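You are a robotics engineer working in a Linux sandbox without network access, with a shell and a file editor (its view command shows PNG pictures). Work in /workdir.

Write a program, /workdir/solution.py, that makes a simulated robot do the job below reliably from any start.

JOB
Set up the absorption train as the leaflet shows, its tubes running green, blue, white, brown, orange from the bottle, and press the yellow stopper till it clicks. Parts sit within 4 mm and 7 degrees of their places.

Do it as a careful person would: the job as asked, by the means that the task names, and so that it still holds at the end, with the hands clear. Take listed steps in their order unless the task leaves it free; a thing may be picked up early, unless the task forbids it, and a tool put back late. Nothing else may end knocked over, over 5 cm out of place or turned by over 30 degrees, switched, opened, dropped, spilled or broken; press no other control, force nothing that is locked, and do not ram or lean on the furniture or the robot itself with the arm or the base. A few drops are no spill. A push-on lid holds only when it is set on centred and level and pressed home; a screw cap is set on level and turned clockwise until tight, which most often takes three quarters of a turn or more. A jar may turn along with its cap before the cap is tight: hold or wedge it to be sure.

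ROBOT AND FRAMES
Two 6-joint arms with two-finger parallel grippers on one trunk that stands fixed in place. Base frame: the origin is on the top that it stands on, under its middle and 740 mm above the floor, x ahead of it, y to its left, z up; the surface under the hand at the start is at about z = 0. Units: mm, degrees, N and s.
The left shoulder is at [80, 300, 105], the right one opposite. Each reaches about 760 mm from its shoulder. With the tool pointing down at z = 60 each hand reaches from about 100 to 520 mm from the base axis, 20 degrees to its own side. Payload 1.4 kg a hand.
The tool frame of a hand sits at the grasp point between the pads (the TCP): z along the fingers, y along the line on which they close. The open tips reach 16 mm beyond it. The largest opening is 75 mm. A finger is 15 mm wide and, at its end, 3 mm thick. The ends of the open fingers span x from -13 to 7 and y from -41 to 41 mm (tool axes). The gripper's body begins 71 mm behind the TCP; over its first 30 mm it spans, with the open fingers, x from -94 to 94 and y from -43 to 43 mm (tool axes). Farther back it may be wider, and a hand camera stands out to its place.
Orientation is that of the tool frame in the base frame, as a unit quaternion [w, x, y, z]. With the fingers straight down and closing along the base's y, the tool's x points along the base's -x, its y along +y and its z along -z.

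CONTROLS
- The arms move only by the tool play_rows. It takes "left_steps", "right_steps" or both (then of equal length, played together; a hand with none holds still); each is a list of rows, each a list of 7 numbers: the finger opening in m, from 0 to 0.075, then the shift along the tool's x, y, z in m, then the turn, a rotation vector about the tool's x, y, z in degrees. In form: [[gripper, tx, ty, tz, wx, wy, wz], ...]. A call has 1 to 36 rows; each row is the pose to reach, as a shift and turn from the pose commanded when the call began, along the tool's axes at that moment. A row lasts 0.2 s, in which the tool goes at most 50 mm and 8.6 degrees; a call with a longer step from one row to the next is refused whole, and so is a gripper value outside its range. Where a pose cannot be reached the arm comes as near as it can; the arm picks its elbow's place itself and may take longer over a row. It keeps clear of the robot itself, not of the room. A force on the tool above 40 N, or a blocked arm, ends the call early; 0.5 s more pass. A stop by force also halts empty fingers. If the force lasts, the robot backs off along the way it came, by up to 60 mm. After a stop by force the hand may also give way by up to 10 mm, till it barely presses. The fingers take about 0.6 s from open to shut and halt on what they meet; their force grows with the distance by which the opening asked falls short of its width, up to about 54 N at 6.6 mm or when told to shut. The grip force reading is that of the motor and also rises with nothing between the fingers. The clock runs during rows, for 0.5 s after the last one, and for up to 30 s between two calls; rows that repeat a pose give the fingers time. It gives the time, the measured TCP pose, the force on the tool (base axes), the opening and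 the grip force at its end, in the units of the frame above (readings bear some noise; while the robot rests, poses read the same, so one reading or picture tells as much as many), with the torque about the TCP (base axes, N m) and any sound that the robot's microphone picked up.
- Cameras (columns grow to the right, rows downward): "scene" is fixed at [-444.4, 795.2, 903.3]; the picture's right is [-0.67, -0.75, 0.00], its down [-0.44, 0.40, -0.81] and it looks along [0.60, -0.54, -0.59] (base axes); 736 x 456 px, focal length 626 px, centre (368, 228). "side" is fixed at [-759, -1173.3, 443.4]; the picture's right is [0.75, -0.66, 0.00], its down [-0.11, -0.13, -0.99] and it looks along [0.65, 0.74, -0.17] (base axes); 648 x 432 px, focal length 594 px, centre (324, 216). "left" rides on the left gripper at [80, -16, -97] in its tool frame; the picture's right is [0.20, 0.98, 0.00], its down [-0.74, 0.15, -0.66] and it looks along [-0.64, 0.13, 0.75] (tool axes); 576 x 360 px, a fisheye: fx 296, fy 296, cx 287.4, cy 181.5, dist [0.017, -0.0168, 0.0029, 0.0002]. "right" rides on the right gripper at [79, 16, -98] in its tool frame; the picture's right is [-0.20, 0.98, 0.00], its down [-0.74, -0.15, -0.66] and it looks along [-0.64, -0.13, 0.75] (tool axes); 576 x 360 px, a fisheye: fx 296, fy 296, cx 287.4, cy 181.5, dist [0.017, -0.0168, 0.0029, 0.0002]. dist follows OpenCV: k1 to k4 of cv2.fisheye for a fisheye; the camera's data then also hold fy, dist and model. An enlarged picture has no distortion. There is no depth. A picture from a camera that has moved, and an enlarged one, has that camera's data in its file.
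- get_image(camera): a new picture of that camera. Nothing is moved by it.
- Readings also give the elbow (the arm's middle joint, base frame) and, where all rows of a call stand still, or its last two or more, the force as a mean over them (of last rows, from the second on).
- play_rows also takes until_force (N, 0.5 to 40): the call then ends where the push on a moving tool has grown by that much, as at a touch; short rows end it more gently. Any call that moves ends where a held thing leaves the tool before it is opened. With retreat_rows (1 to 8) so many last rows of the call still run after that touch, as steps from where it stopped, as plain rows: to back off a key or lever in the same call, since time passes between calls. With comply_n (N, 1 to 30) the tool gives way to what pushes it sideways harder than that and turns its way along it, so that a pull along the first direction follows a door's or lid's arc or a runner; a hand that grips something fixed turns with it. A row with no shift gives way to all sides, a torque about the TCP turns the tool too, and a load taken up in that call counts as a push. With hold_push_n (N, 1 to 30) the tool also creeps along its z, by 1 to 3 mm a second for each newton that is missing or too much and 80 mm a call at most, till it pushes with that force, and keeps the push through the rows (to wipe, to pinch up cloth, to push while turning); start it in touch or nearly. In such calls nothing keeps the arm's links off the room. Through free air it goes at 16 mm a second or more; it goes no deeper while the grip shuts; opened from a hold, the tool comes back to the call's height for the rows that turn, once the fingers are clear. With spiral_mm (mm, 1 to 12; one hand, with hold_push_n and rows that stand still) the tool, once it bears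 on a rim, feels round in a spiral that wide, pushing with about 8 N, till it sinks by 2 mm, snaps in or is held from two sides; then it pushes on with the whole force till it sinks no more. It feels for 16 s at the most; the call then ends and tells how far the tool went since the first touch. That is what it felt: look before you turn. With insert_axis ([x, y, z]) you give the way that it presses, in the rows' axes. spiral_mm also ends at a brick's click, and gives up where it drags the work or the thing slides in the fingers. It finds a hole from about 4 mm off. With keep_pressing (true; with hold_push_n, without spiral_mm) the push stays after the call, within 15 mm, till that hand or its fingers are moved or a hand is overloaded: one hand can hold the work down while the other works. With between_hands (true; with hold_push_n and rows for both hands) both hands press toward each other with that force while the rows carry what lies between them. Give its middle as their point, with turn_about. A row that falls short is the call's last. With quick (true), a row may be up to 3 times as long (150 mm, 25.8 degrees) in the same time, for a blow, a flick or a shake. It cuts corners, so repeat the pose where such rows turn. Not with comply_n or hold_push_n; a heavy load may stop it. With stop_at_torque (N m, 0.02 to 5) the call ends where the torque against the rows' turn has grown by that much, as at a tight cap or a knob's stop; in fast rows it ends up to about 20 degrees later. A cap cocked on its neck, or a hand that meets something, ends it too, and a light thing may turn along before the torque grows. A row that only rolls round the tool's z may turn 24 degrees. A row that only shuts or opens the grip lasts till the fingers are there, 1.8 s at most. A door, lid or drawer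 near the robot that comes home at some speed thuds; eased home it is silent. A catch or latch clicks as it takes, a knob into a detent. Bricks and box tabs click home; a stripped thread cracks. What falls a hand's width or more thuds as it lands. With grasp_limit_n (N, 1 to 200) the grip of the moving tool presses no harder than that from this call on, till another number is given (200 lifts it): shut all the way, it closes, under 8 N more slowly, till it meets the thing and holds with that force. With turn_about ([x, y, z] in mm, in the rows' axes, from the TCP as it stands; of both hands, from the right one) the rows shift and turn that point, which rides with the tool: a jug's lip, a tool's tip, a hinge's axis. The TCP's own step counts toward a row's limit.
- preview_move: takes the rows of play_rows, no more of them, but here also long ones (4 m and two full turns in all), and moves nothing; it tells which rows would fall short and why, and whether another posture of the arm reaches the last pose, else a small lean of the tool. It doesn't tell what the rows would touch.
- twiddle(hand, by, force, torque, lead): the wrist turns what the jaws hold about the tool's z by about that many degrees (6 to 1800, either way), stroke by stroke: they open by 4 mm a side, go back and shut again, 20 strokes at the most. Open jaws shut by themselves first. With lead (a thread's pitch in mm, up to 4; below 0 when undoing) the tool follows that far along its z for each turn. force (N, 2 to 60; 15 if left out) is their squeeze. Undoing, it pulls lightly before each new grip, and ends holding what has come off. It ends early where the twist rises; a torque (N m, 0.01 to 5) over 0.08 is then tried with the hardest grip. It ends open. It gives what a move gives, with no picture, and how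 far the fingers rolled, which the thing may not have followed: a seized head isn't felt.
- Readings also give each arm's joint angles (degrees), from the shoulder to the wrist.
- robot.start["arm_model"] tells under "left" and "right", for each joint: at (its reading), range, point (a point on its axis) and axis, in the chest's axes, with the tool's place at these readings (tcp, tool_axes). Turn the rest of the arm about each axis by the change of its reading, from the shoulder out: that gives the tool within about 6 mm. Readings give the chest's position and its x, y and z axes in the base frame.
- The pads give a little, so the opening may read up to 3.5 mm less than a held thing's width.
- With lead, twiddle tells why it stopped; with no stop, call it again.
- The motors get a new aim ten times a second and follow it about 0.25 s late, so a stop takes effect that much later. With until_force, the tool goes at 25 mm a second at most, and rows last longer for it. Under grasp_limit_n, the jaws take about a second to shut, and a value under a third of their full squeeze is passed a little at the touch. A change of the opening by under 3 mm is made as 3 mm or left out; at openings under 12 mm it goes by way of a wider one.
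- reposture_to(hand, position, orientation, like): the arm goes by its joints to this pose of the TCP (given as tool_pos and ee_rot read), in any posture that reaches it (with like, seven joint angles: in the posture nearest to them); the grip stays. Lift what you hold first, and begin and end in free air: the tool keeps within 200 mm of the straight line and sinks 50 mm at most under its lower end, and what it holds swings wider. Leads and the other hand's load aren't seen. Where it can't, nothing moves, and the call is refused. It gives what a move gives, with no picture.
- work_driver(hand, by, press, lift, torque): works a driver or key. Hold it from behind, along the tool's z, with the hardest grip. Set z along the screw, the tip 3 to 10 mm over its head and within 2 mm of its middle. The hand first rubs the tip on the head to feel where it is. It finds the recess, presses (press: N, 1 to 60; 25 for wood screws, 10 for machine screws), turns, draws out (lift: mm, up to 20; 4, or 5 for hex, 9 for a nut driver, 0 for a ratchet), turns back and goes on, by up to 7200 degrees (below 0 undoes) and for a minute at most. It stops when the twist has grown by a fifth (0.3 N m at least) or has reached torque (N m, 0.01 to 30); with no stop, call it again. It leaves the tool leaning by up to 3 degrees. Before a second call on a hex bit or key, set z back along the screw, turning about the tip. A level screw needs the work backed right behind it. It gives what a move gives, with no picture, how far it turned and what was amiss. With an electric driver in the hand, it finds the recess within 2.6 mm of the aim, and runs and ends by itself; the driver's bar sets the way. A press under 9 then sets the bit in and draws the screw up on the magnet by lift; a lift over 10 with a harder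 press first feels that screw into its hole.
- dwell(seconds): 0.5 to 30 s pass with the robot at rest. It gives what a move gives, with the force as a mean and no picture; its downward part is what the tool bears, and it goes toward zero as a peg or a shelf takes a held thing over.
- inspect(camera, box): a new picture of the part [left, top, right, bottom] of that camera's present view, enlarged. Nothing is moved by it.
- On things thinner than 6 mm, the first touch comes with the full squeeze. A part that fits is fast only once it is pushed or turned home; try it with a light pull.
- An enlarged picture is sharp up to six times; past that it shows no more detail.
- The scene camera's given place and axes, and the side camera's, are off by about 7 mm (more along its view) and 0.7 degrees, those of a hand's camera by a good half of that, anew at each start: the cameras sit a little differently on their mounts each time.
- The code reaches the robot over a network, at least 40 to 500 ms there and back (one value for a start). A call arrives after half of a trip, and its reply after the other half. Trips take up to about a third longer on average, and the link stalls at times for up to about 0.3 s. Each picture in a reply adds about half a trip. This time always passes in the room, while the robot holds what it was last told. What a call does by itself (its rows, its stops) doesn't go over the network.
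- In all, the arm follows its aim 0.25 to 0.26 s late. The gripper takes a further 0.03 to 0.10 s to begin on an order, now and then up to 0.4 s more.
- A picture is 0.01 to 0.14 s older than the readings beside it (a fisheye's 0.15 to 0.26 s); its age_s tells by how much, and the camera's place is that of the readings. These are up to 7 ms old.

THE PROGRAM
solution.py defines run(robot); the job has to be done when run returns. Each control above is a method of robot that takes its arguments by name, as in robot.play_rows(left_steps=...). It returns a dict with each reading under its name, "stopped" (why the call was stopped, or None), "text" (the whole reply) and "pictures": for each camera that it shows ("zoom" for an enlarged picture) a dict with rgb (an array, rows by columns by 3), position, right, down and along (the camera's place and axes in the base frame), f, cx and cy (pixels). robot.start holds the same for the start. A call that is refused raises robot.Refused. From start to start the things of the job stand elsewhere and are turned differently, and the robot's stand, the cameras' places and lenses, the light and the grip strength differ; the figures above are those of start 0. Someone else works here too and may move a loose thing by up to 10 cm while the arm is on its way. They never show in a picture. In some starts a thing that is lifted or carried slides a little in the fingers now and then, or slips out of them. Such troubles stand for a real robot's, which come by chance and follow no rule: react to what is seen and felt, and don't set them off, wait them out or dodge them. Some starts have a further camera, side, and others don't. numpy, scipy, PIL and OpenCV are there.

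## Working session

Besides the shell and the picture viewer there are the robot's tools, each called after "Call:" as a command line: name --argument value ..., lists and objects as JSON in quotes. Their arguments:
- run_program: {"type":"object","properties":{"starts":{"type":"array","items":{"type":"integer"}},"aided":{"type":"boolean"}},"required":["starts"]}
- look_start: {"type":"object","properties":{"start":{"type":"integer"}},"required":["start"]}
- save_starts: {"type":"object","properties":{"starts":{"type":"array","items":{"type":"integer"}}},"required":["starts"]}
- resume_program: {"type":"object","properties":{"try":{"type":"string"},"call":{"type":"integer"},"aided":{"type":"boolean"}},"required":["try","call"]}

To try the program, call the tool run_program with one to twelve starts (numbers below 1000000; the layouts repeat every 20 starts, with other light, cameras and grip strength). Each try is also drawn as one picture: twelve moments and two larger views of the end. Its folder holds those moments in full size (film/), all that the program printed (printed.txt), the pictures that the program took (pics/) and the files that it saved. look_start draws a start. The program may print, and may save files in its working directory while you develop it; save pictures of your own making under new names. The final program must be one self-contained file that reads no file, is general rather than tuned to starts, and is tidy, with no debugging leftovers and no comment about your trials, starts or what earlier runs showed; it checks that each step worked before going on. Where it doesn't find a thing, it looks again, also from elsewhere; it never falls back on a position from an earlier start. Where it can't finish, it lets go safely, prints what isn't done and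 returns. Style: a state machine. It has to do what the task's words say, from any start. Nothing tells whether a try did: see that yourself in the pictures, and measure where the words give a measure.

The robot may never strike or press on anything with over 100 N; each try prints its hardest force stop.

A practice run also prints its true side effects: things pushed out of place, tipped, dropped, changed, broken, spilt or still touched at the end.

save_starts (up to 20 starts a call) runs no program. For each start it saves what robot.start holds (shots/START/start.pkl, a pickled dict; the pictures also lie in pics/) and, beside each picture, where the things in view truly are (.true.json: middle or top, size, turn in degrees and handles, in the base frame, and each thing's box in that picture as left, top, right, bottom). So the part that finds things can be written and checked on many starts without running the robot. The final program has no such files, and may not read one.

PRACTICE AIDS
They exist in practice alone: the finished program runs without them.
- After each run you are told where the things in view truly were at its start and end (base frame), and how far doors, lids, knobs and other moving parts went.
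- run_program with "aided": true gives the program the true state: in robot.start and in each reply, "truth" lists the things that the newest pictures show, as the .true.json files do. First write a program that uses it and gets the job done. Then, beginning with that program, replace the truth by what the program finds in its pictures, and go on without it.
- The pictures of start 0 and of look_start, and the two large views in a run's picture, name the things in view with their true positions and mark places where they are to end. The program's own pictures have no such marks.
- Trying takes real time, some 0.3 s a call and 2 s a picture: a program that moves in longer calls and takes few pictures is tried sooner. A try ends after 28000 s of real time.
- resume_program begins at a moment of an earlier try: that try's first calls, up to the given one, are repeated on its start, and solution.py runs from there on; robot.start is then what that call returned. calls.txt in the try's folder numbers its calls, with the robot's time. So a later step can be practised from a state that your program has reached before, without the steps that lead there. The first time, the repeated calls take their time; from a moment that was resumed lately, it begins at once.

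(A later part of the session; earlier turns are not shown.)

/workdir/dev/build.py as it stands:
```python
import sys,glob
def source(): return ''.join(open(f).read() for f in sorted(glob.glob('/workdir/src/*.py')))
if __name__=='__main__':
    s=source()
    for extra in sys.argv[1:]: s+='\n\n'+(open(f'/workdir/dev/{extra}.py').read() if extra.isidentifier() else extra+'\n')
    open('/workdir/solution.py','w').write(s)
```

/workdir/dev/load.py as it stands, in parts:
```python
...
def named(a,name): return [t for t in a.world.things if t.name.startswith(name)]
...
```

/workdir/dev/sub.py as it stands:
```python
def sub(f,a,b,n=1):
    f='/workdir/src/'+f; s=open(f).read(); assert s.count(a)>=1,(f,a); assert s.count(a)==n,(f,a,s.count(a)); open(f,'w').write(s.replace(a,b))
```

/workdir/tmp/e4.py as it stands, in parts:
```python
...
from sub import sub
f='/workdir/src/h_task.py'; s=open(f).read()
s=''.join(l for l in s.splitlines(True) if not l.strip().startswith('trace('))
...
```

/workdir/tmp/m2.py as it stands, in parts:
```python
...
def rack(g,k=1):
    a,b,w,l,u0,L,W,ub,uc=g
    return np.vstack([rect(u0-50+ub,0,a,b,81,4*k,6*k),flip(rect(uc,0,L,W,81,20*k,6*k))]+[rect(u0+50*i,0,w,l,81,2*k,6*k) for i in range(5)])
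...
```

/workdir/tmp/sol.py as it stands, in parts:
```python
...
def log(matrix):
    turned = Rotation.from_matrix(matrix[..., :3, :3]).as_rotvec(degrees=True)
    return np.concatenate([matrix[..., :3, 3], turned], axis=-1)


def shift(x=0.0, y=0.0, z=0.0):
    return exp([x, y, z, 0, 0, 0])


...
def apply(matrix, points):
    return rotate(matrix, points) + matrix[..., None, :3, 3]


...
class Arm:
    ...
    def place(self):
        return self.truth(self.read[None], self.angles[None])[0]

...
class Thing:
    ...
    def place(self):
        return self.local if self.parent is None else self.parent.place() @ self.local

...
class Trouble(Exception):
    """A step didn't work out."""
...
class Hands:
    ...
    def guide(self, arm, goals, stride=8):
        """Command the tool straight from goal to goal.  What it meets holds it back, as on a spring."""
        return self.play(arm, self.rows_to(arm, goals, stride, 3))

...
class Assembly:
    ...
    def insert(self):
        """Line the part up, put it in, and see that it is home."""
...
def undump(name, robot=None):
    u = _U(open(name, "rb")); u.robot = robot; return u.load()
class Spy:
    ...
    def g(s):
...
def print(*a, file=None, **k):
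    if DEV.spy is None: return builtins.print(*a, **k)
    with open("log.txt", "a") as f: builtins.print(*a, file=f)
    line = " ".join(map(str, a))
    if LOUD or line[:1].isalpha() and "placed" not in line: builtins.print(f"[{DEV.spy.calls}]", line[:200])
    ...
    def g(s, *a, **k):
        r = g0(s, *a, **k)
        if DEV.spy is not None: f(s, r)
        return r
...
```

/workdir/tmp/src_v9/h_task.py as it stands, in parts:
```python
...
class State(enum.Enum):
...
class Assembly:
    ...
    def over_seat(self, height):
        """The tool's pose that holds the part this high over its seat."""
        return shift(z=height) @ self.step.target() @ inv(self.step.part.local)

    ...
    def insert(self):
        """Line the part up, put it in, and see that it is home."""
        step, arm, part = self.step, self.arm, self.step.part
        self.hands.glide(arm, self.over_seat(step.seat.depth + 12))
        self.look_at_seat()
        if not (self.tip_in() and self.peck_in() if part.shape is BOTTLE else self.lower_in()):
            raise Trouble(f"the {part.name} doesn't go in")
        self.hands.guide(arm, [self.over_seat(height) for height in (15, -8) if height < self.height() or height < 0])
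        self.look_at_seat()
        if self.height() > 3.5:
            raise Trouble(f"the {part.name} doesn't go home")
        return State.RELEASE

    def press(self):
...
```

Call:
run_program --starts '[90,93,95,99,100,102,103,104,105,106,109,114]'

```text
start 90: the program ran to its end; ended at 712 s after 499 calls; force stops 0; side effects: none; picture: runs/056_start90/film.png
truly, at the start (base frame, mm): absorption rack middle [313.0, 59.0, 41.0], turned -86.0 degrees; two-necked bottle middle [284.0, 371.0, 64.0], turned -87.0 degrees; green absorption tube middle [408.0, 331.0, 63.0], turned -87.0 degrees; blue absorption tube middle [401.0, 468.0, 63.0], turned -87.0 degrees; white absorption tube middle [410.0, 285.0, 63.0], turned -87.0 degrees; brown absorption tube middle [403.0, 422.0, 63.0], turned -87.0 degrees; orange absorption tube middle [406.0, 376.0, 63.0], turned -87.0 degrees; glass bridge middle [270.0, -202.0, 30.0], turned -90.0 degrees; glass bridge middle [270.0, -318.0, 30.0], turned -90.0 degrees; glass bridge middle [330.0, -202.0, 30.0], turned -90.0 degrees; glass bridge middle [330.0, -318.0, 30.0], turned -90.0 degrees; glass bridge middle [390.0, -202.0, 30.0], turned -90.0 degrees; guard tube middle [450.0, -310.0, 49.0], turned -90.0 degrees; dropping funnel middle [450.0, -210.0, 57.0], turned -90.0 degrees; funnel stopper middle [390.0, -318.0, 21.0], turned 90.0 degrees; bridge tray middle [355.0, -260.0, 9.0], turned -90.0 degrees
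truly, at the end (base frame, mm): absorption rack middle [313.0, 59.0, 41.0], turned -86.0 degrees; two-necked bottle middle [304.0, 183.0, 77.0], turned -86.0 degrees; green absorption tube middle [308.0, 133.0, 76.0], turned -86.0 degrees; blue absorption tube middle [311.0, 83.0, 76.0], turned -86.0 degrees; white absorption tube middle [315.0, 34.0, 76.0], turned -86.0 degrees; brown absorption tube middle [319.0, -16.0, 76.0], turned -86.0 degrees; orange absorption tube middle [323.0, -66.0, 76.0], turned -86.0 degrees; glass bridge middle [287.0, 157.0, 150.0], turned -86.0 degrees; glass bridge middle [328.0, 110.0, 150.0], turned 94.0 degrees; glass bridge middle [294.0, 58.0, 150.0], turned -85.0 degrees; glass bridge middle [336.0, 11.0, 150.0], turned -86.0 degrees; glass bridge middle [301.0, -42.0, 150.0], turned -84.0 degrees; guard tube middle [342.0, -64.0, 169.0], turned -84.0 degrees; dropping funnel middle [323.0, 185.0, 177.0], turned -87.0 degrees; funnel stopper middle [323.0, 185.0, 233.0], turned 93.0 degrees; absorption tube tray middle [354.0, 374.0, 27.0], turned -87.0 degrees
[492] PRESS {'heard': 'snap'}
[499] real 102.312286004

start 93: the program ran to its end; ended at 860 s after 500 calls; force stops 0; side effects: none; picture: runs/056_start93/film.png
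truly, at the start (base frame, mm): absorption rack middle [316.0, 47.0, 41.0], turned -88.0 degrees; two-necked bottle middle [285.0, 380.0, 64.0], turned -90.0 degrees; green absorption tube middle [406.0, 334.0, 63.0], turned -90.0 degrees; blue absorption tube middle [406.0, 472.0, 63.0], turned -90.0 degrees; white absorption tube middle [406.0, 288.0, 63.0], turned -90.0 degrees; brown absorption tube middle [406.0, 426.0, 63.0], turned -90.0 degrees; orange absorption tube middle [406.0, 380.0, 63.0], turned -90.0 degrees; glass bridge middle [270.0, -202.0, 30.0], turned -90.0 degrees; glass bridge middle [270.0, -318.0, 30.0], turned -90.0 degrees; glass bridge middle [330.0, -202.0, 30.0], turned -90.0 degrees; glass bridge middle [330.0, -318.0, 30.0], turned -90.0 degrees; glass bridge middle [390.0, -202.0, 30.0], turned -90.0 degrees; guard tube middle [450.0, -310.0, 49.0], turned -90.0 degrees; dropping funnel middle [450.0, -210.0, 57.0], turned -90.0 degrees; funnel stopper middle [390.0, -318.0, 21.0], turned 90.0 degrees; bridge tray middle [355.0, -260.0, 9.0], turned -90.0 degrees
truly, at the end (base frame, mm): absorption rack middle [316.0, 47.0, 41.0], turned -88.0 degrees; two-necked bottle middle [312.0, 172.0, 77.0], turned -88.0 degrees; green absorption tube middle [314.0, 122.0, 76.0], turned -88.0 degrees; blue absorption tube middle [315.0, 72.0, 76.0], turned -88.0 degrees; white absorption tube middle [317.0, 22.0, 76.0], turned -88.0 degrees; brown absorption tube middle [319.0, -28.0, 76.0], turned -88.0 degrees; orange absorption tube middle [321.0, -78.0, 76.0], turned -88.0 degrees; glass bridge middle [295.0, 146.0, 150.0], turned -88.0 degrees; glass bridge middle [335.0, 98.0, 150.0], turned -88.0 degrees; glass bridge middle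 [298.0, 47.0, 150.0], turned -88.0 degrees; glass bridge middle [338.0, -2.0, 150.0], turned -88.0 degrees; glass bridge middle [301.0, -53.0, 150.0], turned -87.0 degrees; guard tube middle [341.0, -77.0, 169.0], turned -91.0 degrees; dropping funnel middle [332.0, 174.0, 177.0], turned -87.0 degrees; funnel stopper middle [332.0, 174.0, 233.0], turned 91.0 degrees; absorption tube tray middle [355.0, 380.0, 27.0], turned -90.0 degrees
[493] PRESS {'heard': 'snap'}
[500] real 112.286867199

start 95: the program ran to its end; ended at 852 s after 507 calls; force stops 0; side effects: none; picture: runs/056_start95/film.png
truly, at the start (base frame, mm): absorption rack middle [312.0, 63.0, 41.0], turned -84.0 degrees; two-necked bottle middle [271.0, 372.0, 64.0], turned -88.0 degrees; green absorption tube middle [394.0, 331.0, 63.0], turned -88.0 degrees; blue absorption tube middle [389.0, 468.0, 63.0], turned -88.0 degrees; white absorption tube middle [395.0, 285.0, 63.0], turned -88.0 degrees; brown absorption tube middle [391.0, 422.0, 63.0], turned -88.0 degrees; orange absorption tube middle [392.0, 376.0, 63.0], turned -88.0 degrees; glass bridge middle [270.0, -202.0, 30.0], turned -90.0 degrees; glass bridge middle [270.0, -318.0, 30.0], turned -90.0 degrees; glass bridge middle [330.0, -202.0, 30.0], turned -90.0 degrees; glass bridge middle [330.0, -318.0, 30.0], turned -90.0 degrees; glass bridge middle [390.0, -202.0, 30.0], turned -90.0 degrees; guard tube middle [450.0, -310.0, 49.0], turned -90.0 degrees; dropping funnel middle [450.0, -210.0, 57.0], turned -90.0 degrees; funnel stopper middle [390.0, -318.0, 21.0], turned 90.0 degrees; bridge tray middle [355.0, -260.0, 9.0], turned -90.0 degrees
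truly, at the end (base frame, mm): absorption rack middle [312.0, 63.0, 41.0], turned -84.0 degrees; two-necked bottle middle [300.0, 188.0, 77.0], turned -85.0 degrees; green absorption tube middle [304.0, 138.0, 76.0], turned -85.0 degrees; blue absorption tube middle [309.0, 88.0, 76.0], turned -85.0 degrees; white absorption tube middle [314.0, 38.0, 76.0], turned -85.0 degrees; brown absorption tube middle [319.0, -11.0, 76.0], turned -84.0 degrees; orange absorption tube middle [324.0, -61.0, 76.0], turned -84.0 degrees; glass bridge middle [282.0, 161.0, 150.0], turned -86.0 degrees; glass bridge middle [325.0, 115.0, 150.0], turned 97.0 degrees; glass bridge middle [293.0, 62.0, 150.0], turned -84.0 degrees; glass bridge middle [336.0, 15.0, 150.0], turned -84.0 degrees; glass bridge middle [303.0, -38.0, 151.0], turned -84.0 degrees; guard tube middle [345.0, -58.0, 169.0], turned -83.0 degrees; dropping funnel middle [319.0, 190.0, 177.0], turned -85.0 degrees; funnel stopper middle [319.0, 190.0, 233.0], turned 93.0 degrees; absorption tube tray middle [341.0, 375.0, 27.0], turned -88.0 degrees
[216] insert: the orange tube doesn't go home
[500] PRESS {'heard': 'snap'}
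[507] real 106.351580534

start 99: the program ran to its end; ended at 739 s after 509 calls; force stops 0; side effects: none; picture: runs/056_start99/film.png
truly, at the start (base frame, mm): absorption rack middle [297.0, 73.0, 41.0], turned -89.0 degrees; two-necked bottle middle [270.0, 395.0, 64.0], turned -91.0 degrees; green absorption tube middle [391.0, 348.0, 63.0], turned -91.0 degrees; blue absorption tube middle [392.0, 486.0, 63.0], turned -91.0 degrees; white absorption tube middle [390.0, 302.0, 63.0], turned -91.0 degrees; brown absorption tube middle [392.0, 440.0, 63.0], turned -91.0 degrees; orange absorption tube middle [391.0, 394.0, 63.0], turned -91.0 degrees; glass bridge middle [265.0, -178.0, 30.0], turned -89.0 degrees; glass bridge middle [266.0, -294.0, 30.0], turned -89.0 degrees; glass bridge middle [325.0, -177.0, 30.0], turned -89.0 degrees; glass bridge middle [326.0, -293.0, 30.0], turned -89.0 degrees; glass bridge middle [385.0, -176.0, 30.0], turned -89.0 degrees; guard tube middle [446.0, -284.0, 49.0], turned -89.0 degrees; dropping funnel middle [445.0, -184.0, 57.0], turned -89.0 degrees; funnel stopper middle [386.0, -292.0, 21.0], turned 91.0 degrees; bridge tray middle [350.0, -235.0, 9.0], turned -89.0 degrees
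truly, at the end (base frame, mm): absorption rack middle [297.0, 73.0, 41.0], turned -89.0 degrees; two-necked bottle middle [294.0, 198.0, 77.0], turned -89.0 degrees; green absorption tube middle [295.0, 148.0, 76.0], turned -89.0 degrees; blue absorption tube middle [296.0, 98.0, 76.0], turned -89.0 degrees; white absorption tube middle [297.0, 48.0, 76.0], turned -89.0 degrees; brown absorption tube middle [298.0, -2.0, 76.0], turned -89.0 degrees; orange absorption tube middle [300.0, -51.0, 76.0], turned -89.0 degrees; glass bridge middle [276.0, 173.0, 151.0], turned -88.0 degrees; glass bridge middle [316.0, 124.0, 150.0], turned -89.0 degrees; glass bridge middle [277.0, 73.0, 150.0], turned -89.0 degrees; glass bridge middle [317.0, 24.0, 150.0], turned -89.0 degrees; glass bridge middle [280.0, -26.0, 150.0], turned -88.0 degrees; guard tube middle [319.0, -48.0, 169.0], turned -91.0 degrees; dropping funnel middle [313.0, 198.0, 177.0], turned -87.0 degrees; funnel stopper middle [313.0, 198.0, 233.0], turned 90.0 degrees; absorption tube tray middle [340.0, 395.0, 27.0], turned -91.0 degrees
[502] PRESS {'heard': 'snap'}
[509] real 116.593333449

start 100: the program ran to its end; ended at 922 s after 488 calls; force stops 0; side effects: none; picture: runs/056_start100/film.png
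truly, at the start (base frame, mm): absorption rack middle [319.0, 65.0, 41.0], turned -92.0 degrees; two-necked bottle middle [265.0, 389.0, 64.0], turned -88.0 degrees; green absorption tube middle [388.0, 348.0, 63.0], turned -88.0 degrees; blue absorption tube middle [382.0, 486.0, 63.0], turned -88.0 degrees; white absorption tube middle [390.0, 302.0, 63.0], turned -88.0 degrees; brown absorption tube middle [384.0, 440.0, 63.0], turned -88.0 degrees; orange absorption tube middle [386.0, 394.0, 63.0], turned -88.0 degrees; glass bridge middle [270.0, -202.0, 30.0], turned -90.0 degrees; glass bridge middle [270.0, -318.0, 30.0], turned -90.0 degrees; glass bridge middle [330.0, -202.0, 30.0], turned -90.0 degrees; glass bridge middle [330.0, -318.0, 30.0], turned -90.0 degrees; glass bridge middle [390.0, -202.0, 30.0], turned -90.0 degrees; guard tube middle [450.0, -310.0, 49.0], turned -90.0 degrees; dropping funnel middle [450.0, -210.0, 57.0], turned -90.0 degrees; funnel stopper middle [390.0, -318.0, 21.0], turned 90.0 degrees; bridge tray middle [355.0, -260.0, 9.0], turned -90.0 degrees
truly, at the end (base frame, mm): absorption rack middle [319.0, 65.0, 41.0], turned -92.0 degrees; two-necked bottle middle [324.0, 190.0, 77.0], turned -92.0 degrees; green absorption tube middle [322.0, 140.0, 76.0], turned -92.0 degrees; blue absorption tube middle [320.0, 90.0, 76.0], turned -92.0 degrees; white absorption tube middle [318.0, 40.0, 76.0], turned -92.0 degrees; brown absorption tube middle [316.0, -10.0, 76.0], turned -93.0 degrees; orange absorption tube middle [314.0, -60.0, 76.0], turned -92.0 degrees; glass bridge middle [304.0, 166.0, 150.0], turned -92.0 degrees; glass bridge middle [340.0, 115.0, 150.0], turned 86.0 degrees; glass bridge middle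 [299.0, 66.0, 150.0], turned -92.0 degrees; glass bridge middle [336.0, 15.0, 150.0], turned -93.0 degrees; glass bridge middle [295.0, -33.0, 150.0], turned -91.0 degrees; guard tube middle [334.0, -59.0, 169.0], turned -93.0 degrees; dropping funnel middle [344.0, 189.0, 177.0], turned -94.0 degrees; funnel stopper middle [344.0, 189.0, 233.0], turned 86.0 degrees; absorption tube tray middle [335.0, 392.0, 27.0], turned -88.0 degrees
[481] PRESS {'heard': 'snap'}
[488] real 108.875553211

start 102: the program ran to its end; ended at 947 s after 526 calls; force stops 0; side effects: none; picture: runs/056_start102/film.png
truly, at the start (base frame, mm): absorption rack middle [298.0, 64.0, 41.0], turned -92.0 degrees; two-necked bottle middle [281.0, 399.0, 64.0], turned -93.0 degrees; green absorption tube middle [400.0, 348.0, 63.0], turned -93.0 degrees; blue absorption tube middle [407.0, 485.0, 63.0], turned -93.0 degrees; white absorption tube middle [398.0, 302.0, 63.0], turned -93.0 degrees; brown absorption tube middle [405.0, 439.0, 63.0], turned -93.0 degrees; orange absorption tube middle [402.0, 393.0, 63.0], turned -93.0 degrees; glass bridge middle [270.0, -202.0, 30.0], turned -90.0 degrees; glass bridge middle [270.0, -318.0, 30.0], turned -90.0 degrees; glass bridge middle [330.0, -202.0, 30.0], turned -90.0 degrees; glass bridge middle [330.0, -318.0, 30.0], turned -90.0 degrees; glass bridge middle [390.0, -202.0, 30.0], turned -90.0 degrees; guard tube middle [450.0, -310.0, 49.0], turned -90.0 degrees; dropping funnel middle [450.0, -210.0, 57.0], turned -90.0 degrees; funnel stopper middle [390.0, -318.0, 21.0], turned 90.0 degrees; bridge tray middle [355.0, -260.0, 9.0], turned -90.0 degrees
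truly, at the end (base frame, mm): absorption rack middle [298.0, 64.0, 41.0], turned -92.0 degrees; two-necked bottle middle [302.0, 189.0, 77.0], turned -92.0 degrees; green absorption tube middle [301.0, 139.0, 76.0], turned -92.0 degrees; blue absorption tube middle [299.0, 89.0, 76.0], turned -92.0 degrees; white absorption tube middle [298.0, 39.0, 76.0], turned -92.0 degrees; brown absorption tube middle [296.0, -11.0, 76.0], turned -92.0 degrees; orange absorption tube middle [295.0, -61.0, 76.0], turned -92.0 degrees; glass bridge middle [282.0, 164.0, 150.0], turned -93.0 degrees; glass bridge middle [319.0, 113.0, 150.0], turned 90.0 degrees; glass bridge middle [280.0, 65.0, 150.0], turned -91.0 degrees; glass bridge middle [317.0, 13.0, 150.0], turned -91.0 degrees; glass bridge middle [279.0, -36.0, 151.0], turned -92.0 degrees; guard tube middle [316.0, -62.0, 169.0], turned -94.0 degrees; dropping funnel middle [322.0, 188.0, 177.0], turned -92.0 degrees; funnel stopper middle [322.0, 188.0, 233.0], turned 88.0 degrees; absorption tube tray middle [351.0, 396.0, 27.0], turned -93.0 degrees
[202] insert: the brown tube doesn't go home
[519] PRESS {'heard': 'snap'}
[526] real 102.281109422

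start 103: the program ran to its end; ended at 790 s after 504 calls; force stops 0; side effects: none; picture: runs/056_start103/film.png
truly, at the start (base frame, mm): absorption rack middle [269.0, 64.0, 41.0], turned -93.0 degrees; two-necked bottle middle [223.0, 401.0, 64.0], turned -94.0 degrees; green absorption tube middle [340.0, 346.0, 63.0], turned -94.0 degrees; blue absorption tube middle [350.0, 484.0, 63.0], turned -94.0 degrees; white absorption tube middle [337.0, 301.0, 63.0], turned -94.0 degrees; brown absorption tube middle [347.0, 437.0, 63.0], turned -94.0 degrees; orange absorption tube middle [343.0, 392.0, 63.0], turned -94.0 degrees; glass bridge middle [220.0, -202.0, 30.0], turned -90.0 degrees; glass bridge middle [220.0, -318.0, 30.0], turned -90.0 degrees; glass bridge middle [280.0, -202.0, 30.0], turned -90.0 degrees; glass bridge middle [280.0, -318.0, 30.0], turned -90.0 degrees; glass bridge middle [340.0, -202.0, 30.0], turned -90.0 degrees; guard tube middle [400.0, -310.0, 49.0], turned -90.0 degrees; dropping funnel middle [400.0, -210.0, 57.0], turned -90.0 degrees; funnel stopper middle [340.0, -318.0, 21.0], turned 90.0 degrees; bridge tray middle [305.0, -260.0, 9.0], turned -90.0 degrees
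truly, at the end (base frame, mm): absorption rack middle [269.0, 64.0, 41.0], turned -93.0 degrees; two-necked bottle middle [275.0, 189.0, 77.0], turned -93.0 degrees; green absorption tube middle [272.0, 139.0, 76.0], turned -93.0 degrees; blue absorption tube middle [269.0, 89.0, 76.0], turned -93.0 degrees; white absorption tube middle [267.0, 39.0, 76.0], turned -93.0 degrees; brown absorption tube middle [265.0, -11.0, 76.0], turned -93.0 degrees; orange absorption tube middle [263.0, -61.0, 76.0], turned -93.0 degrees; glass bridge middle [254.0, 165.0, 150.0], turned -95.0 degrees; glass bridge middle [288.0, 114.0, 151.0], turned 87.0 degrees; glass bridge middle [249.0, 67.0, 150.0], turned -91.0 degrees; glass bridge middle [285.0, 14.0, 150.0], turned 86.0 degrees; glass bridge middle [244.0, -33.0, 150.0], turned -91.0 degrees; guard tube middle [282.0, -60.0, 169.0], turned -94.0 degrees; dropping funnel middle [295.0, 187.0, 177.0], turned -91.0 degrees; funnel stopper middle [295.0, 187.0, 233.0], turned 87.0 degrees; absorption tube tray middle [292.0, 396.0, 27.0], turned -94.0 degrees
[305] insert: the bottle-green bridge doesn't go in
[497] PRESS {'heard': 'snap'}
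[504] real 110.039275056

start 104: the program ran to its end; ended at 822 s after 486 calls; force stops 0; side effects: none; picture: runs/056_start104/film.png
truly, at the start (base frame, mm): absorption rack middle [264.0, 55.0, 41.0], turned -90.0 degrees; two-necked bottle middle [222.0, 375.0, 64.0], turned -88.0 degrees; green absorption tube middle [344.0, 333.0, 63.0], turned -88.0 degrees; blue absorption tube middle [341.0, 471.0, 63.0], turned -88.0 degrees; white absorption tube middle [345.0, 287.0, 63.0], turned -88.0 degrees; brown absorption tube middle [342.0, 424.0, 63.0], turned -88.0 degrees; orange absorption tube middle [343.0, 378.0, 63.0], turned -88.0 degrees; glass bridge middle [220.0, -202.0, 30.0], turned -90.0 degrees; glass bridge middle [220.0, -318.0, 30.0], turned -90.0 degrees; glass bridge middle [280.0, -202.0, 30.0], turned -90.0 degrees; glass bridge middle [280.0, -318.0, 30.0], turned -90.0 degrees; glass bridge middle [340.0, -202.0, 30.0], turned -90.0 degrees; guard tube middle [400.0, -310.0, 49.0], turned -90.0 degrees; dropping funnel middle [400.0, -210.0, 57.0], turned -90.0 degrees; funnel stopper middle [340.0, -318.0, 21.0], turned 90.0 degrees; bridge tray middle [305.0, -260.0, 9.0], turned -90.0 degrees
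truly, at the end (base frame, mm): absorption rack middle [264.0, 55.0, 41.0], turned -90.0 degrees; two-necked bottle middle [263.0, 180.0, 77.0], turned -90.0 degrees; green absorption tube middle [263.0, 130.0, 76.0], turned -90.0 degrees; blue absorption tube middle [263.0, 80.0, 76.0], turned -89.0 degrees; white absorption tube middle [264.0, 30.0, 76.0], turned -90.0 degrees; brown absorption tube middle [264.0, -20.0, 76.0], turned -90.0 degrees; orange absorption tube middle [265.0, -70.0, 76.0], turned -89.0 degrees; glass bridge middle [244.0, 155.0, 150.0], turned -90.0 degrees; glass bridge middle [282.0, 106.0, 150.0], turned 90.0 degrees; glass bridge middle [244.0, 55.0, 150.0], turned -89.0 degrees; glass bridge middle [283.0, 6.0, 150.0], turned -89.0 degrees; glass bridge middle [245.0, -44.0, 150.0], turned -88.0 degrees; guard tube middle [285.0, -68.0, 169.0], turned -91.0 degrees; dropping funnel middle [282.0, 180.0, 177.0], turned -87.0 degrees; funnel stopper middle [282.0, 180.0, 233.0], turned 92.0 degrees; absorption tube tray middle [292.0, 377.0, 27.0], turned -88.0 degrees
[479] PRESS {'heard': 'snap'}
[486] real 92.24923658

start 105: the program ran to its end; ended at 843 s after 480 calls; force stops 0; side effects: none; picture: runs/056_start105/film.png
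truly, at the start (base frame, mm): absorption rack middle [252.0, 16.0, 41.0], turned -92.0 degrees; two-necked bottle middle [231.0, 332.0, 64.0], turned -90.0 degrees; green absorption tube middle [352.0, 286.0, 63.0], turned -90.0 degrees; blue absorption tube middle [353.0, 424.0, 63.0], turned -90.0 degrees; white absorption tube middle [352.0, 240.0, 63.0], turned -90.0 degrees; brown absorption tube middle [353.0, 377.0, 63.0], turned -90.0 degrees; orange absorption tube middle [352.0, 332.0, 63.0], turned -90.0 degrees; glass bridge middle [220.0, -252.0, 30.0], turned -90.0 degrees; glass bridge middle [220.0, -368.0, 30.0], turned -90.0 degrees; glass bridge middle [280.0, -252.0, 30.0], turned -90.0 degrees; glass bridge middle [280.0, -368.0, 30.0], turned -90.0 degrees; glass bridge middle [340.0, -252.0, 30.0], turned -90.0 degrees; guard tube middle [400.0, -360.0, 49.0], turned -90.0 degrees; dropping funnel middle [400.0, -260.0, 57.0], turned -90.0 degrees; funnel stopper middle [340.0, -368.0, 21.0], turned 90.0 degrees; absorption tube tray middle [301.0, 332.0, 27.0], turned -90.0 degrees
truly, at the end (base frame, mm): absorption rack middle [252.0, 16.0, 41.0], turned -92.0 degrees; two-necked bottle middle [257.0, 141.0, 77.0], turned -92.0 degrees; green absorption tube middle [255.0, 91.0, 76.0], turned -93.0 degrees; blue absorption tube middle [253.0, 41.0, 76.0], turned -92.0 degrees; white absorption tube middle [251.0, -9.0, 76.0], turned -93.0 degrees; brown absorption tube middle [249.0, -59.0, 76.0], turned -93.0 degrees; orange absorption tube middle [247.0, -109.0, 76.0], turned -92.0 degrees; glass bridge middle [237.0, 117.0, 150.0], turned -92.0 degrees; glass bridge middle [273.0, 65.0, 150.0], turned 88.0 degrees; glass bridge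 middle [233.0, 17.0, 150.0], turned -92.0 degrees; glass bridge middle [270.0, -35.0, 150.0], turned 89.0 degrees; glass bridge middle [230.0, -83.0, 151.0], turned -93.0 degrees; guard tube middle [267.0, -108.0, 169.0], turned -94.0 degrees; dropping funnel middle [276.0, 140.0, 177.0], turned -90.0 degrees; funnel stopper middle [276.0, 140.0, 233.0], turned 89.0 degrees; absorption tube tray middle [301.0, 332.0, 27.0], turned -90.0 degrees
[473] PRESS {'heard': 'snap'}
[480] real 95.904029589

start 106: the program ran to its end; ended at 932 s after 484 calls; force stops 0; side effects: none; picture: runs/056_start106/film.png
truly, at the start (base frame, mm): absorption rack middle [263.0, 101.0, 41.0], turned -94.0 degrees; two-necked bottle middle [239.0, 433.0, 64.0], turned -88.0 degrees; green absorption tube middle [361.0, 390.0, 63.0], turned -88.0 degrees; blue absorption tube middle [357.0, 528.0, 63.0], turned -88.0 degrees; white absorption tube middle [363.0, 344.0, 63.0], turned -88.0 degrees; brown absorption tube middle [359.0, 482.0, 63.0], turned -88.0 degrees; orange absorption tube middle [360.0, 436.0, 63.0], turned -88.0 degrees; glass bridge middle [220.0, -152.0, 30.0], turned -90.0 degrees; glass bridge middle [220.0, -268.0, 30.0], turned -90.0 degrees; glass bridge middle [280.0, -152.0, 30.0], turned -90.0 degrees; glass bridge middle [280.0, -268.0, 30.0], turned -90.0 degrees; glass bridge middle [340.0, -152.0, 30.0], turned -90.0 degrees; guard tube middle [400.0, -260.0, 49.0], turned -90.0 degrees; dropping funnel middle [400.0, -160.0, 57.0], turned -90.0 degrees; funnel stopper middle [340.0, -268.0, 21.0], turned 90.0 degrees; bridge tray middle [305.0, -210.0, 9.0], turned -90.0 degrees
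truly, at the end (base frame, mm): absorption rack middle [263.0, 101.0, 41.0], turned -94.0 degrees; two-necked bottle middle [272.0, 226.0, 77.0], turned -94.0 degrees; green absorption tube middle [269.0, 176.0, 76.0], turned -94.0 degrees; blue absorption tube middle [265.0, 126.0, 76.0], turned -94.0 degrees; white absorption tube middle [261.0, 76.0, 76.0], turned -94.0 degrees; brown absorption tube middle [258.0, 27.0, 76.0], turned -94.0 degrees; orange absorption tube middle [254.0, -23.0, 76.0], turned -94.0 degrees; glass bridge middle [252.0, 202.0, 150.0], turned -94.0 degrees; glass bridge middle [287.0, 150.0, 150.0], turned -94.0 degrees; glass bridge middle [244.0, 103.0, 151.0], turned -95.0 degrees; glass bridge middle [279.0, 51.0, 150.0], turned -93.0 degrees; glass bridge middle [238.0, 4.0, 151.0], turned -94.0 degrees; guard tube middle [274.0, -23.0, 169.0], turned -92.0 degrees; dropping funnel middle [292.0, 224.0, 177.0], turned -96.0 degrees; funnel stopper middle [292.0, 224.0, 233.0], turned 85.0 degrees; absorption tube tray middle [309.0, 435.0, 27.0], turned -88.0 degrees
[477] PRESS {'heard': 'snap'}
[484] real 103.207072096

start 109: the program ran to its end; ended at 703 s after 491 calls; force stops 0; side effects: none; picture: runs/056_start109/film.png
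truly, at the start (base frame, mm): absorption rack middle [314.0, 145.0, 41.0], turned -91.0 degrees; two-necked bottle middle [261.0, 494.0, 64.0], turned -90.0 degrees; green absorption tube middle [382.0, 448.0, 63.0], turned -90.0 degrees; blue absorption tube middle [382.0, 586.0, 63.0], turned -90.0 degrees; white absorption tube middle [381.0, 402.0, 63.0], turned -90.0 degrees; brown absorption tube middle [382.0, 540.0, 63.0], turned -90.0 degrees; orange absorption tube middle [382.0, 494.0, 63.0], turned -90.0 degrees; glass bridge middle [269.0, -106.0, 30.0], turned -92.0 degrees; glass bridge middle [265.0, -222.0, 30.0], turned -92.0 degrees; glass bridge middle [329.0, -109.0, 30.0], turned -92.0 degrees; glass bridge middle [325.0, -225.0, 30.0], turned -92.0 degrees; glass bridge middle [389.0, -111.0, 30.0], turned -92.0 degrees; guard tube middle [445.0, -221.0, 49.0], turned -92.0 degrees; dropping funnel middle [449.0, -121.0, 57.0], turned -92.0 degrees; funnel stopper middle [385.0, -227.0, 21.0], turned 88.0 degrees; bridge tray middle [352.0, -167.0, 9.0], turned -92.0 degrees
truly, at the end (base frame, mm): absorption rack middle [314.0, 145.0, 41.0], turned -91.0 degrees; two-necked bottle middle [316.0, 270.0, 77.0], turned -91.0 degrees; green absorption tube middle [315.0, 220.0, 76.0], turned -91.0 degrees; blue absorption tube middle [314.0, 170.0, 76.0], turned -91.0 degrees; white absorption tube middle [314.0, 120.0, 76.0], turned -91.0 degrees; brown absorption tube middle [313.0, 70.0, 76.0], turned -90.0 degrees; orange absorption tube middle [313.0, 20.0, 76.0], turned -91.0 degrees; glass bridge middle [296.0, 246.0, 150.0], turned -91.0 degrees; glass bridge middle [333.0, 195.0, 150.0], turned -92.0 degrees; glass bridge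 middle [294.0, 146.0, 150.0], turned -90.0 degrees; glass bridge middle [332.0, 95.0, 150.0], turned -91.0 degrees; glass bridge middle [294.0, 46.0, 150.0], turned -89.0 degrees; guard tube middle [332.0, 22.0, 169.0], turned -88.0 degrees; dropping funnel middle [335.0, 270.0, 177.0], turned -90.0 degrees; funnel stopper middle [335.0, 270.0, 233.0], turned 88.0 degrees; absorption tube tray middle [331.0, 494.0, 27.0], turned -90.0 degrees
[484] PRESS {'heard': 'snap'}
[491] real 111.889832515

start 114: the program ran to its end; ended at 821 s after 503 calls; force stops 0; side effects: none; picture: runs/056_start114/film.png
truly, at the start (base frame, mm): absorption rack middle [315.0, 74.0, 41.0], turned -92.0 degrees; two-necked bottle middle [282.0, 384.0, 64.0], turned -87.0 degrees; green absorption tube middle [405.0, 343.0, 63.0], turned -87.0 degrees; blue absorption tube middle [399.0, 481.0, 63.0], turned -87.0 degrees; white absorption tube middle [407.0, 297.0, 63.0], turned -87.0 degrees; brown absorption tube middle [401.0, 435.0, 63.0], turned -87.0 degrees; orange absorption tube middle [403.0, 389.0, 63.0], turned -87.0 degrees; glass bridge middle [270.0, -202.0, 30.0], turned -90.0 degrees; glass bridge middle [270.0, -318.0, 30.0], turned -90.0 degrees; glass bridge middle [330.0, -202.0, 30.0], turned -90.0 degrees; glass bridge middle [330.0, -318.0, 30.0], turned -90.0 degrees; glass bridge middle [390.0, -202.0, 30.0], turned -90.0 degrees; guard tube middle [450.0, -310.0, 49.0], turned -90.0 degrees; dropping funnel middle [450.0, -210.0, 57.0], turned -90.0 degrees; funnel stopper middle [390.0, -318.0, 21.0], turned 90.0 degrees; bridge tray middle [355.0, -260.0, 9.0], turned -90.0 degrees
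truly, at the end (base frame, mm): absorption rack middle [315.0, 74.0, 41.0], turned -92.0 degrees; two-necked bottle middle [320.0, 199.0, 77.0], turned -92.0 degrees; green absorption tube middle [317.0, 149.0, 76.0], turned -92.0 degrees; blue absorption tube middle [316.0, 98.0, 76.0], turned -92.0 degrees; white absorption tube middle [315.0, 49.0, 76.0], turned -91.0 degrees; brown absorption tube middle [313.0, -1.0, 76.0], turned -92.0 degrees; orange absorption tube middle [312.0, -51.0, 76.0], turned -92.0 degrees; glass bridge middle [299.0, 174.0, 150.0], turned -94.0 degrees; glass bridge middle [335.0, 123.0, 151.0], turned -90.0 degrees; glass bridge middle [297.0, 74.0, 150.0], turned -91.0 degrees; glass bridge middle [334.0, 23.0, 150.0], turned -91.0 degrees; glass bridge middle [295.0, -26.0, 151.0], turned -91.0 degrees; guard tube middle [332.0, -52.0, 169.0], turned -96.0 degrees; dropping funnel middle [339.0, 198.0, 177.0], turned -92.0 degrees; funnel stopper middle [339.0, 198.0, 233.0], turned 88.0 degrees; absorption tube tray middle [352.0, 387.0, 27.0], turned -87.0 degrees
[249] insert: the green-blue bridge doesn't go in
[496] PRESS {'heard': 'snap'}
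[503] real 99.886239672
```

```bash
cd /workdir && cp -r src tmp/src_v10 && cat > tmp/o11.py <<'E'
import sys; sys.path.insert(0,'/workdir/dev')
from load import *
import re
np.set_printoptions(precision=1,suppress=True,linewidth=220,floatmode='fixed',sign=' ')
R=[]
for d in sorted(sum([glob.glob('runs/%03d_*'%int(r)) for r in sys.argv[1:]],[])):
    t=open(d+'/log.txt').read(); row=[]
    for st,nm in (('next','orange tube'),('carry','brown-orange bridge'),('next','brown-orange bridge'),('insert','guard tube'),('release','guard tube'),('next','guard tube')):
        n=int(re.findall(f'== {st} {nm} call (\\d+)',t)[-1]); a,_=undump(f'{d}/state{n:03d}.pkl')
        o=named(a,'orange')[0]; g=named(a,'guard')[0]; nom=a.rack.place()@shift(125,0,17)
        if st=='carry': continue
        row+=list(apply(inv(nom)@o.place(),np.array([[0,19,120.]]))[0,:2])
        if nm=='guard tube' and st!='insert':
            gg=log(inv(o.place()@shift(0,19,108))@g.place()); row+=list(gg[[0,1,3,4]])
    row+=list(apply(inv(nom@shift(0,19,108))@g.place(),np.array([[0,0,44.]]))[0,:2])
    R.append(row); r=np.array(row); print(d[9:].ljust(9),'sock',r[:2],r[2:4],r[4:6],'rel',r[6:8],r[8:12],'end',r[12:14],r[14:18],'mid',r[18:])
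R=np.array(R); print(R.mean(0)); print(R.std(0))
E
python3 tmp/o11.py 55 56; awk '/== insert guard/,/== approach funnel/' runs/056_start99/log.txt | cut -c1-150
```

```text
start101  sock [-0.7 17.7] [-0.5 17.5] [-0.4 17.6] rel [-0.4 17.6] [-0.4  2.3  1.2  0.9] end [-0.4 17.6] [-0.3  0.6 -1.1  0.0] mid [-0.8 -0.4]
start87   sock [-1.2 19.2] [-1.2 18.9] [-1.2 18.8] rel [-1.2 18.8] [-0.7  0.6  0.7  0.9] end [-1.2 18.8] [-0.4  0.2 -0.1  0.3] mid [-1.7 -0.1]
start91   sock [-1.1 18.5] [-1.1 17.6] [-1.2 17.6] rel [-1.2 17.6] [-0.6  0.4  1.0  1.3] end [-1.2 17.6] [ 0.0  0.7 -0.2  0.1] mid [-1.5 -1.0]
start92   sock [-1.2 18.2] [-1.3 17.4] [-1.2 17.4] rel [-1.2 17.4] [-0.5  1.4  1.3  0.8] end [-1.2 17.5] [-0.2  0.9 -0.5 -0.4] mid [-2.2 -0.8]
start94   sock [  0.0  19.2] [-0.3 19.2] [-0.4 19.1] rel [-0.6 19.1] [-1.0  0.3  1.0  1.1] end [-0.6 19.1] [ 0.4  0.9  1.0 -0.3] mid [-0.6  0.2]
start96   sock [-1.6 17.6] [-1.6 17.3] [-1.6 17.3] rel [-1.6 17.4] [-0.6  0.6  1.0  0.7] end [-1.5 17.4] [-0.3  0.1  0.7  0.2] mid [-2.4 -2.7]
start97   sock [-0.7 18.9] [-0.5 18.4] [-0.5 18.4] rel [-0.7 18.4] [-1.1  1.8  1.6  0.7] end [-0.8 18.5] [-0.1  0.3 -0.1 -0.2] mid [-1.4 -0.4]
start98   sock [  0.4  19.3] [  0.3  19.1] [  0.2  19.1] rel [  0.0  19.1] [-1.0  1.0  1.2  1.1] end [-0.0 19.1] [-0.2  0.4 -0.6 -0.3] mid [-0.4  1.0]
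start100  sock [-1.3 18.6] [-1.5 17.6] [-1.4 17.5] rel [-1.4 17.6] [-0.8  1.0  1.3  1.1] end [-1.4 17.6] [ 0.0  0.7  0.5 -0.0] mid [-1.8 -1.7]
start102  sock [  0.1  19.4] [  0.0  19.5] [  0.0  19.5] rel [-0.2 19.6] [-0.7  0.6  1.2  1.1] end [-0.1 19.6] [ 0.6 -0.2  0.8  0.2] mid [ 0.4 -0.0]
start103  sock [-1.1 18.8] [-1.2 18.8] [-1.1 18.7] rel [-1.1 18.8] [-0.6  0.7  1.3  1.0] end [-1.2 18.8] [ 0.2  0.3 -0.1 -0.4] mid [-1.7  0.0]
start104  sock [-0.7 18.4] [-1.0 18.0] [-1.0 17.9] rel [-1.0 18.0] [-0.8  0.7  1.3  0.9] end [-1.1 18.0] [-0.4  0.2  1.2  0.2] mid [-1.7 -2.1]
start105  sock [-0.3 18.2] [-0.3 17.7] [-0.3 17.7] rel [-0.5 17.8] [-1.1  1.0  0.7  0.7] end [-0.6 17.8] [-0.5  0.7 -0.7 -0.2] mid [-1.6 -0.3]
start106  sock [-1.4 18.6] [-1.3 18.4] [-1.3 18.4] rel [-1.4 18.4] [ 0.0  1.0  0.7  0.8] end [-1.4 18.4] [ 0.1  0.3 -0.8  0.2] mid [-1.7 -0.1]
start109  sock [-0.7 18.9] [-0.7 18.9] [-0.7 18.8] rel [-0.8 18.8] [-0.8  0.5  0.9  1.1] end [-0.8 18.8] [-0.2 -0.2  1.1  0.2] mid [-1.0 -1.4]
start114  sock [-0.6 19.0] [-0.9 18.2] [-0.6 18.2] rel [-0.6 18.2] [-0.8  1.3  1.2  1.3] end [-0.5 18.2] [-0.0  0.3  0.3  0.2] mid [-0.6 -1.1]
start90   sock [-0.5 18.7] [-0.7 17.9] [-0.6 17.9] rel [-0.7 17.9] [-1.0  1.0  1.4  1.0] end [-0.7 18.0] [ 0.4  0.1  1.0  0.1] mid [-0.5 -2.1]
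start93   sock [-0.1 17.6] [-0.1 17.5] [-0.2 17.5] rel [-0.3 17.6] [-0.6  1.1  1.3  0.9] end [-0.3 17.6] [ 0.2  0.9  0.9  0.2] mid [-0.2 -1.6]
start95   sock [-0.2 19.2] [-0.1 19.3] [-0.1 19.3] rel [-0.2 19.4] [-0.9  1.6  1.2  1.0] end [-0.2 19.4] [-0.2  0.7 -1.3  0.0] mid [-0.5  2.1]
start99   sock [-1.2 18.4] [-1.3 18.0] [-1.3 17.9] rel [-1.3 17.9] [-0.7  0.8  1.4  0.9] end [-1.3 18.0] [-0.4  0.1  1.1  0.1] mid [-2.1 -2.2]
[-0.7 18.6 -0.8 18.3 -0.7 18.2 -0.8 18.3 -0.7  1.0  1.2  1.0 -0.8 18.3 -0.1  0.4  0.2  0.0 -1.2 -0.7]
[ 0.5  0.5  0.5  0.7  0.5  0.7  0.5  0.7  0.3  0.5  0.3  0.2  0.5  0.7  0.3  0.3  0.8  0.2  0.8  1.2]
== insert guard tube call 407 t=583.4
  (408) r n=3 at [303.3 -48.8 211.6] lag [-0.3 -0.6 -2.2 -0.5  0.4  0. ] F [ 0.  -1.7 -0.5] w 16.8 g 51.1   
  (409) r n=1 at [303.4 -49.  211.7] lag [-0.2 -0.7 -2.1 -0.5  0.4  0. ] F [ 0.5  0.5 -0.3] w 16.8 g 50.8   
    [410] r rack 0.89 d=[-0.2  0.2 -0.   0.   0.   0. ]
    [410] r orange tube 0.83 d=[-0.2 -0.  -0.  -0.   0.  -0.1]
    [410] r guard tube 0.71 d=[ 0.  -0.  -0.   0.  -0.   0.4]
  (411) r n=3 at [303.9 -48.7 202.4] lag [-0.1 -0.2 -2.4 -0.4  0.1  0.2] F [2.3 1.  2.4] w 16.8 g 51.2   
  (412) r n=4 at [304.  -49.4 188.7] lag [ 0.  -0.5 -1.5 -0.4  0.2  0.2] F [ 0.3  0.2 -1.6] w 16.8 g 51.0   
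  lower_in True 0.8
  (413) r n=1 at [305.1 -50.  187.4] lag [ 1.2 -1.2  5.5  0.3 -0.8 -0.1] F [-1.8 -0.9  0.1] w 16.8 g 50.5   
  (414) r n=1 at [304.8 -49.6 187.5] lag [ 0.8 -0.8  5.6  0.4 -0.8  0. ] F [0.1 0.  3.5] w 16.8 g 51.2   
    [415] r rack 0.89 d=[ 0.4  0.4 -0.4  0.  -0.  -0. ]
    [415] r orange tube 0.71 d=[ 0.  -0.1  0.1 -0.5 -0.1 -0.1]
    [415] r guard tube 0.75 d=[ 0.  -0.1  0.  -0.1 -0.   0. ]
  insert State.RELEASE 0.1
== release guard tube call 415 t=590.5
  (416) r n=1 at [304.  -50.4 188.1] lag [ 0.6 -1.1 -0.  -0.5  0.1 -0. ] F [ 0.3 -0.2 -0.7] w 16.8 g 51.0   
  (417) r n=3 at [303.9 -50.1 188. ] lag [ 0.5 -0.8 -0.  -0.4  0.  -0.1] F [0.7 0.5 1.1] w 33.6 g 0.1   
  (418) r n=5 at [304.  -49.9 224.5] lag [-0.5  0.1  0.6  0.2 -0.1  0.2] F [-1.3 -1.1 -2. ] w 33.6 g 0.0   
== check guard tube call 418 t=594.7
  (419) r n=1 at [304.  -49.9 224.6] lag [-0.5  0.1  0.7  0.2 -0.1  0.2] F [-1.  -0.7 -1.6] w 33.6 g 0.1   
    [420] r rack 0.90 d=[ 0.7  0.3 -0.3  0.  -0.1 -0.1]
    [420] r orange tube 0.75 d=[-0.  -0.1  0.3 -0.2 -0.   0. ]
    [420] r guard tube 0.66 d=[-0.4  0.1  0.7  1.2  0.1 -0.6]
  guard tube placed [ 0.1  0.4  0.7  0.2 -1.1 -0.5]
== next guard tube call 420 t=595.5
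== approach funnel call 420 t=595.5
```

```bash
cd /workdir && python3 - <<'E'
import sys; sys.path.insert(0,'dev')
from sub import sub
sub('h_task.py','''            raise Trouble(f"the {part.name} doesn't go home")
        return State.RELEASE''','''            raise Trouble(f"the {part.name} doesn't go home")
        self.hands.guide(arm, [self.over_seat(-2)] * 2)
        return State.RELEASE''')
sub('h_task.py','"""Line the part up, put it in, and see that it is home."""','"""Line the part up, put it in, see that it is home, and centre it there."""')
E
python3 dev/build.py tail
```

```text
(no output)
```

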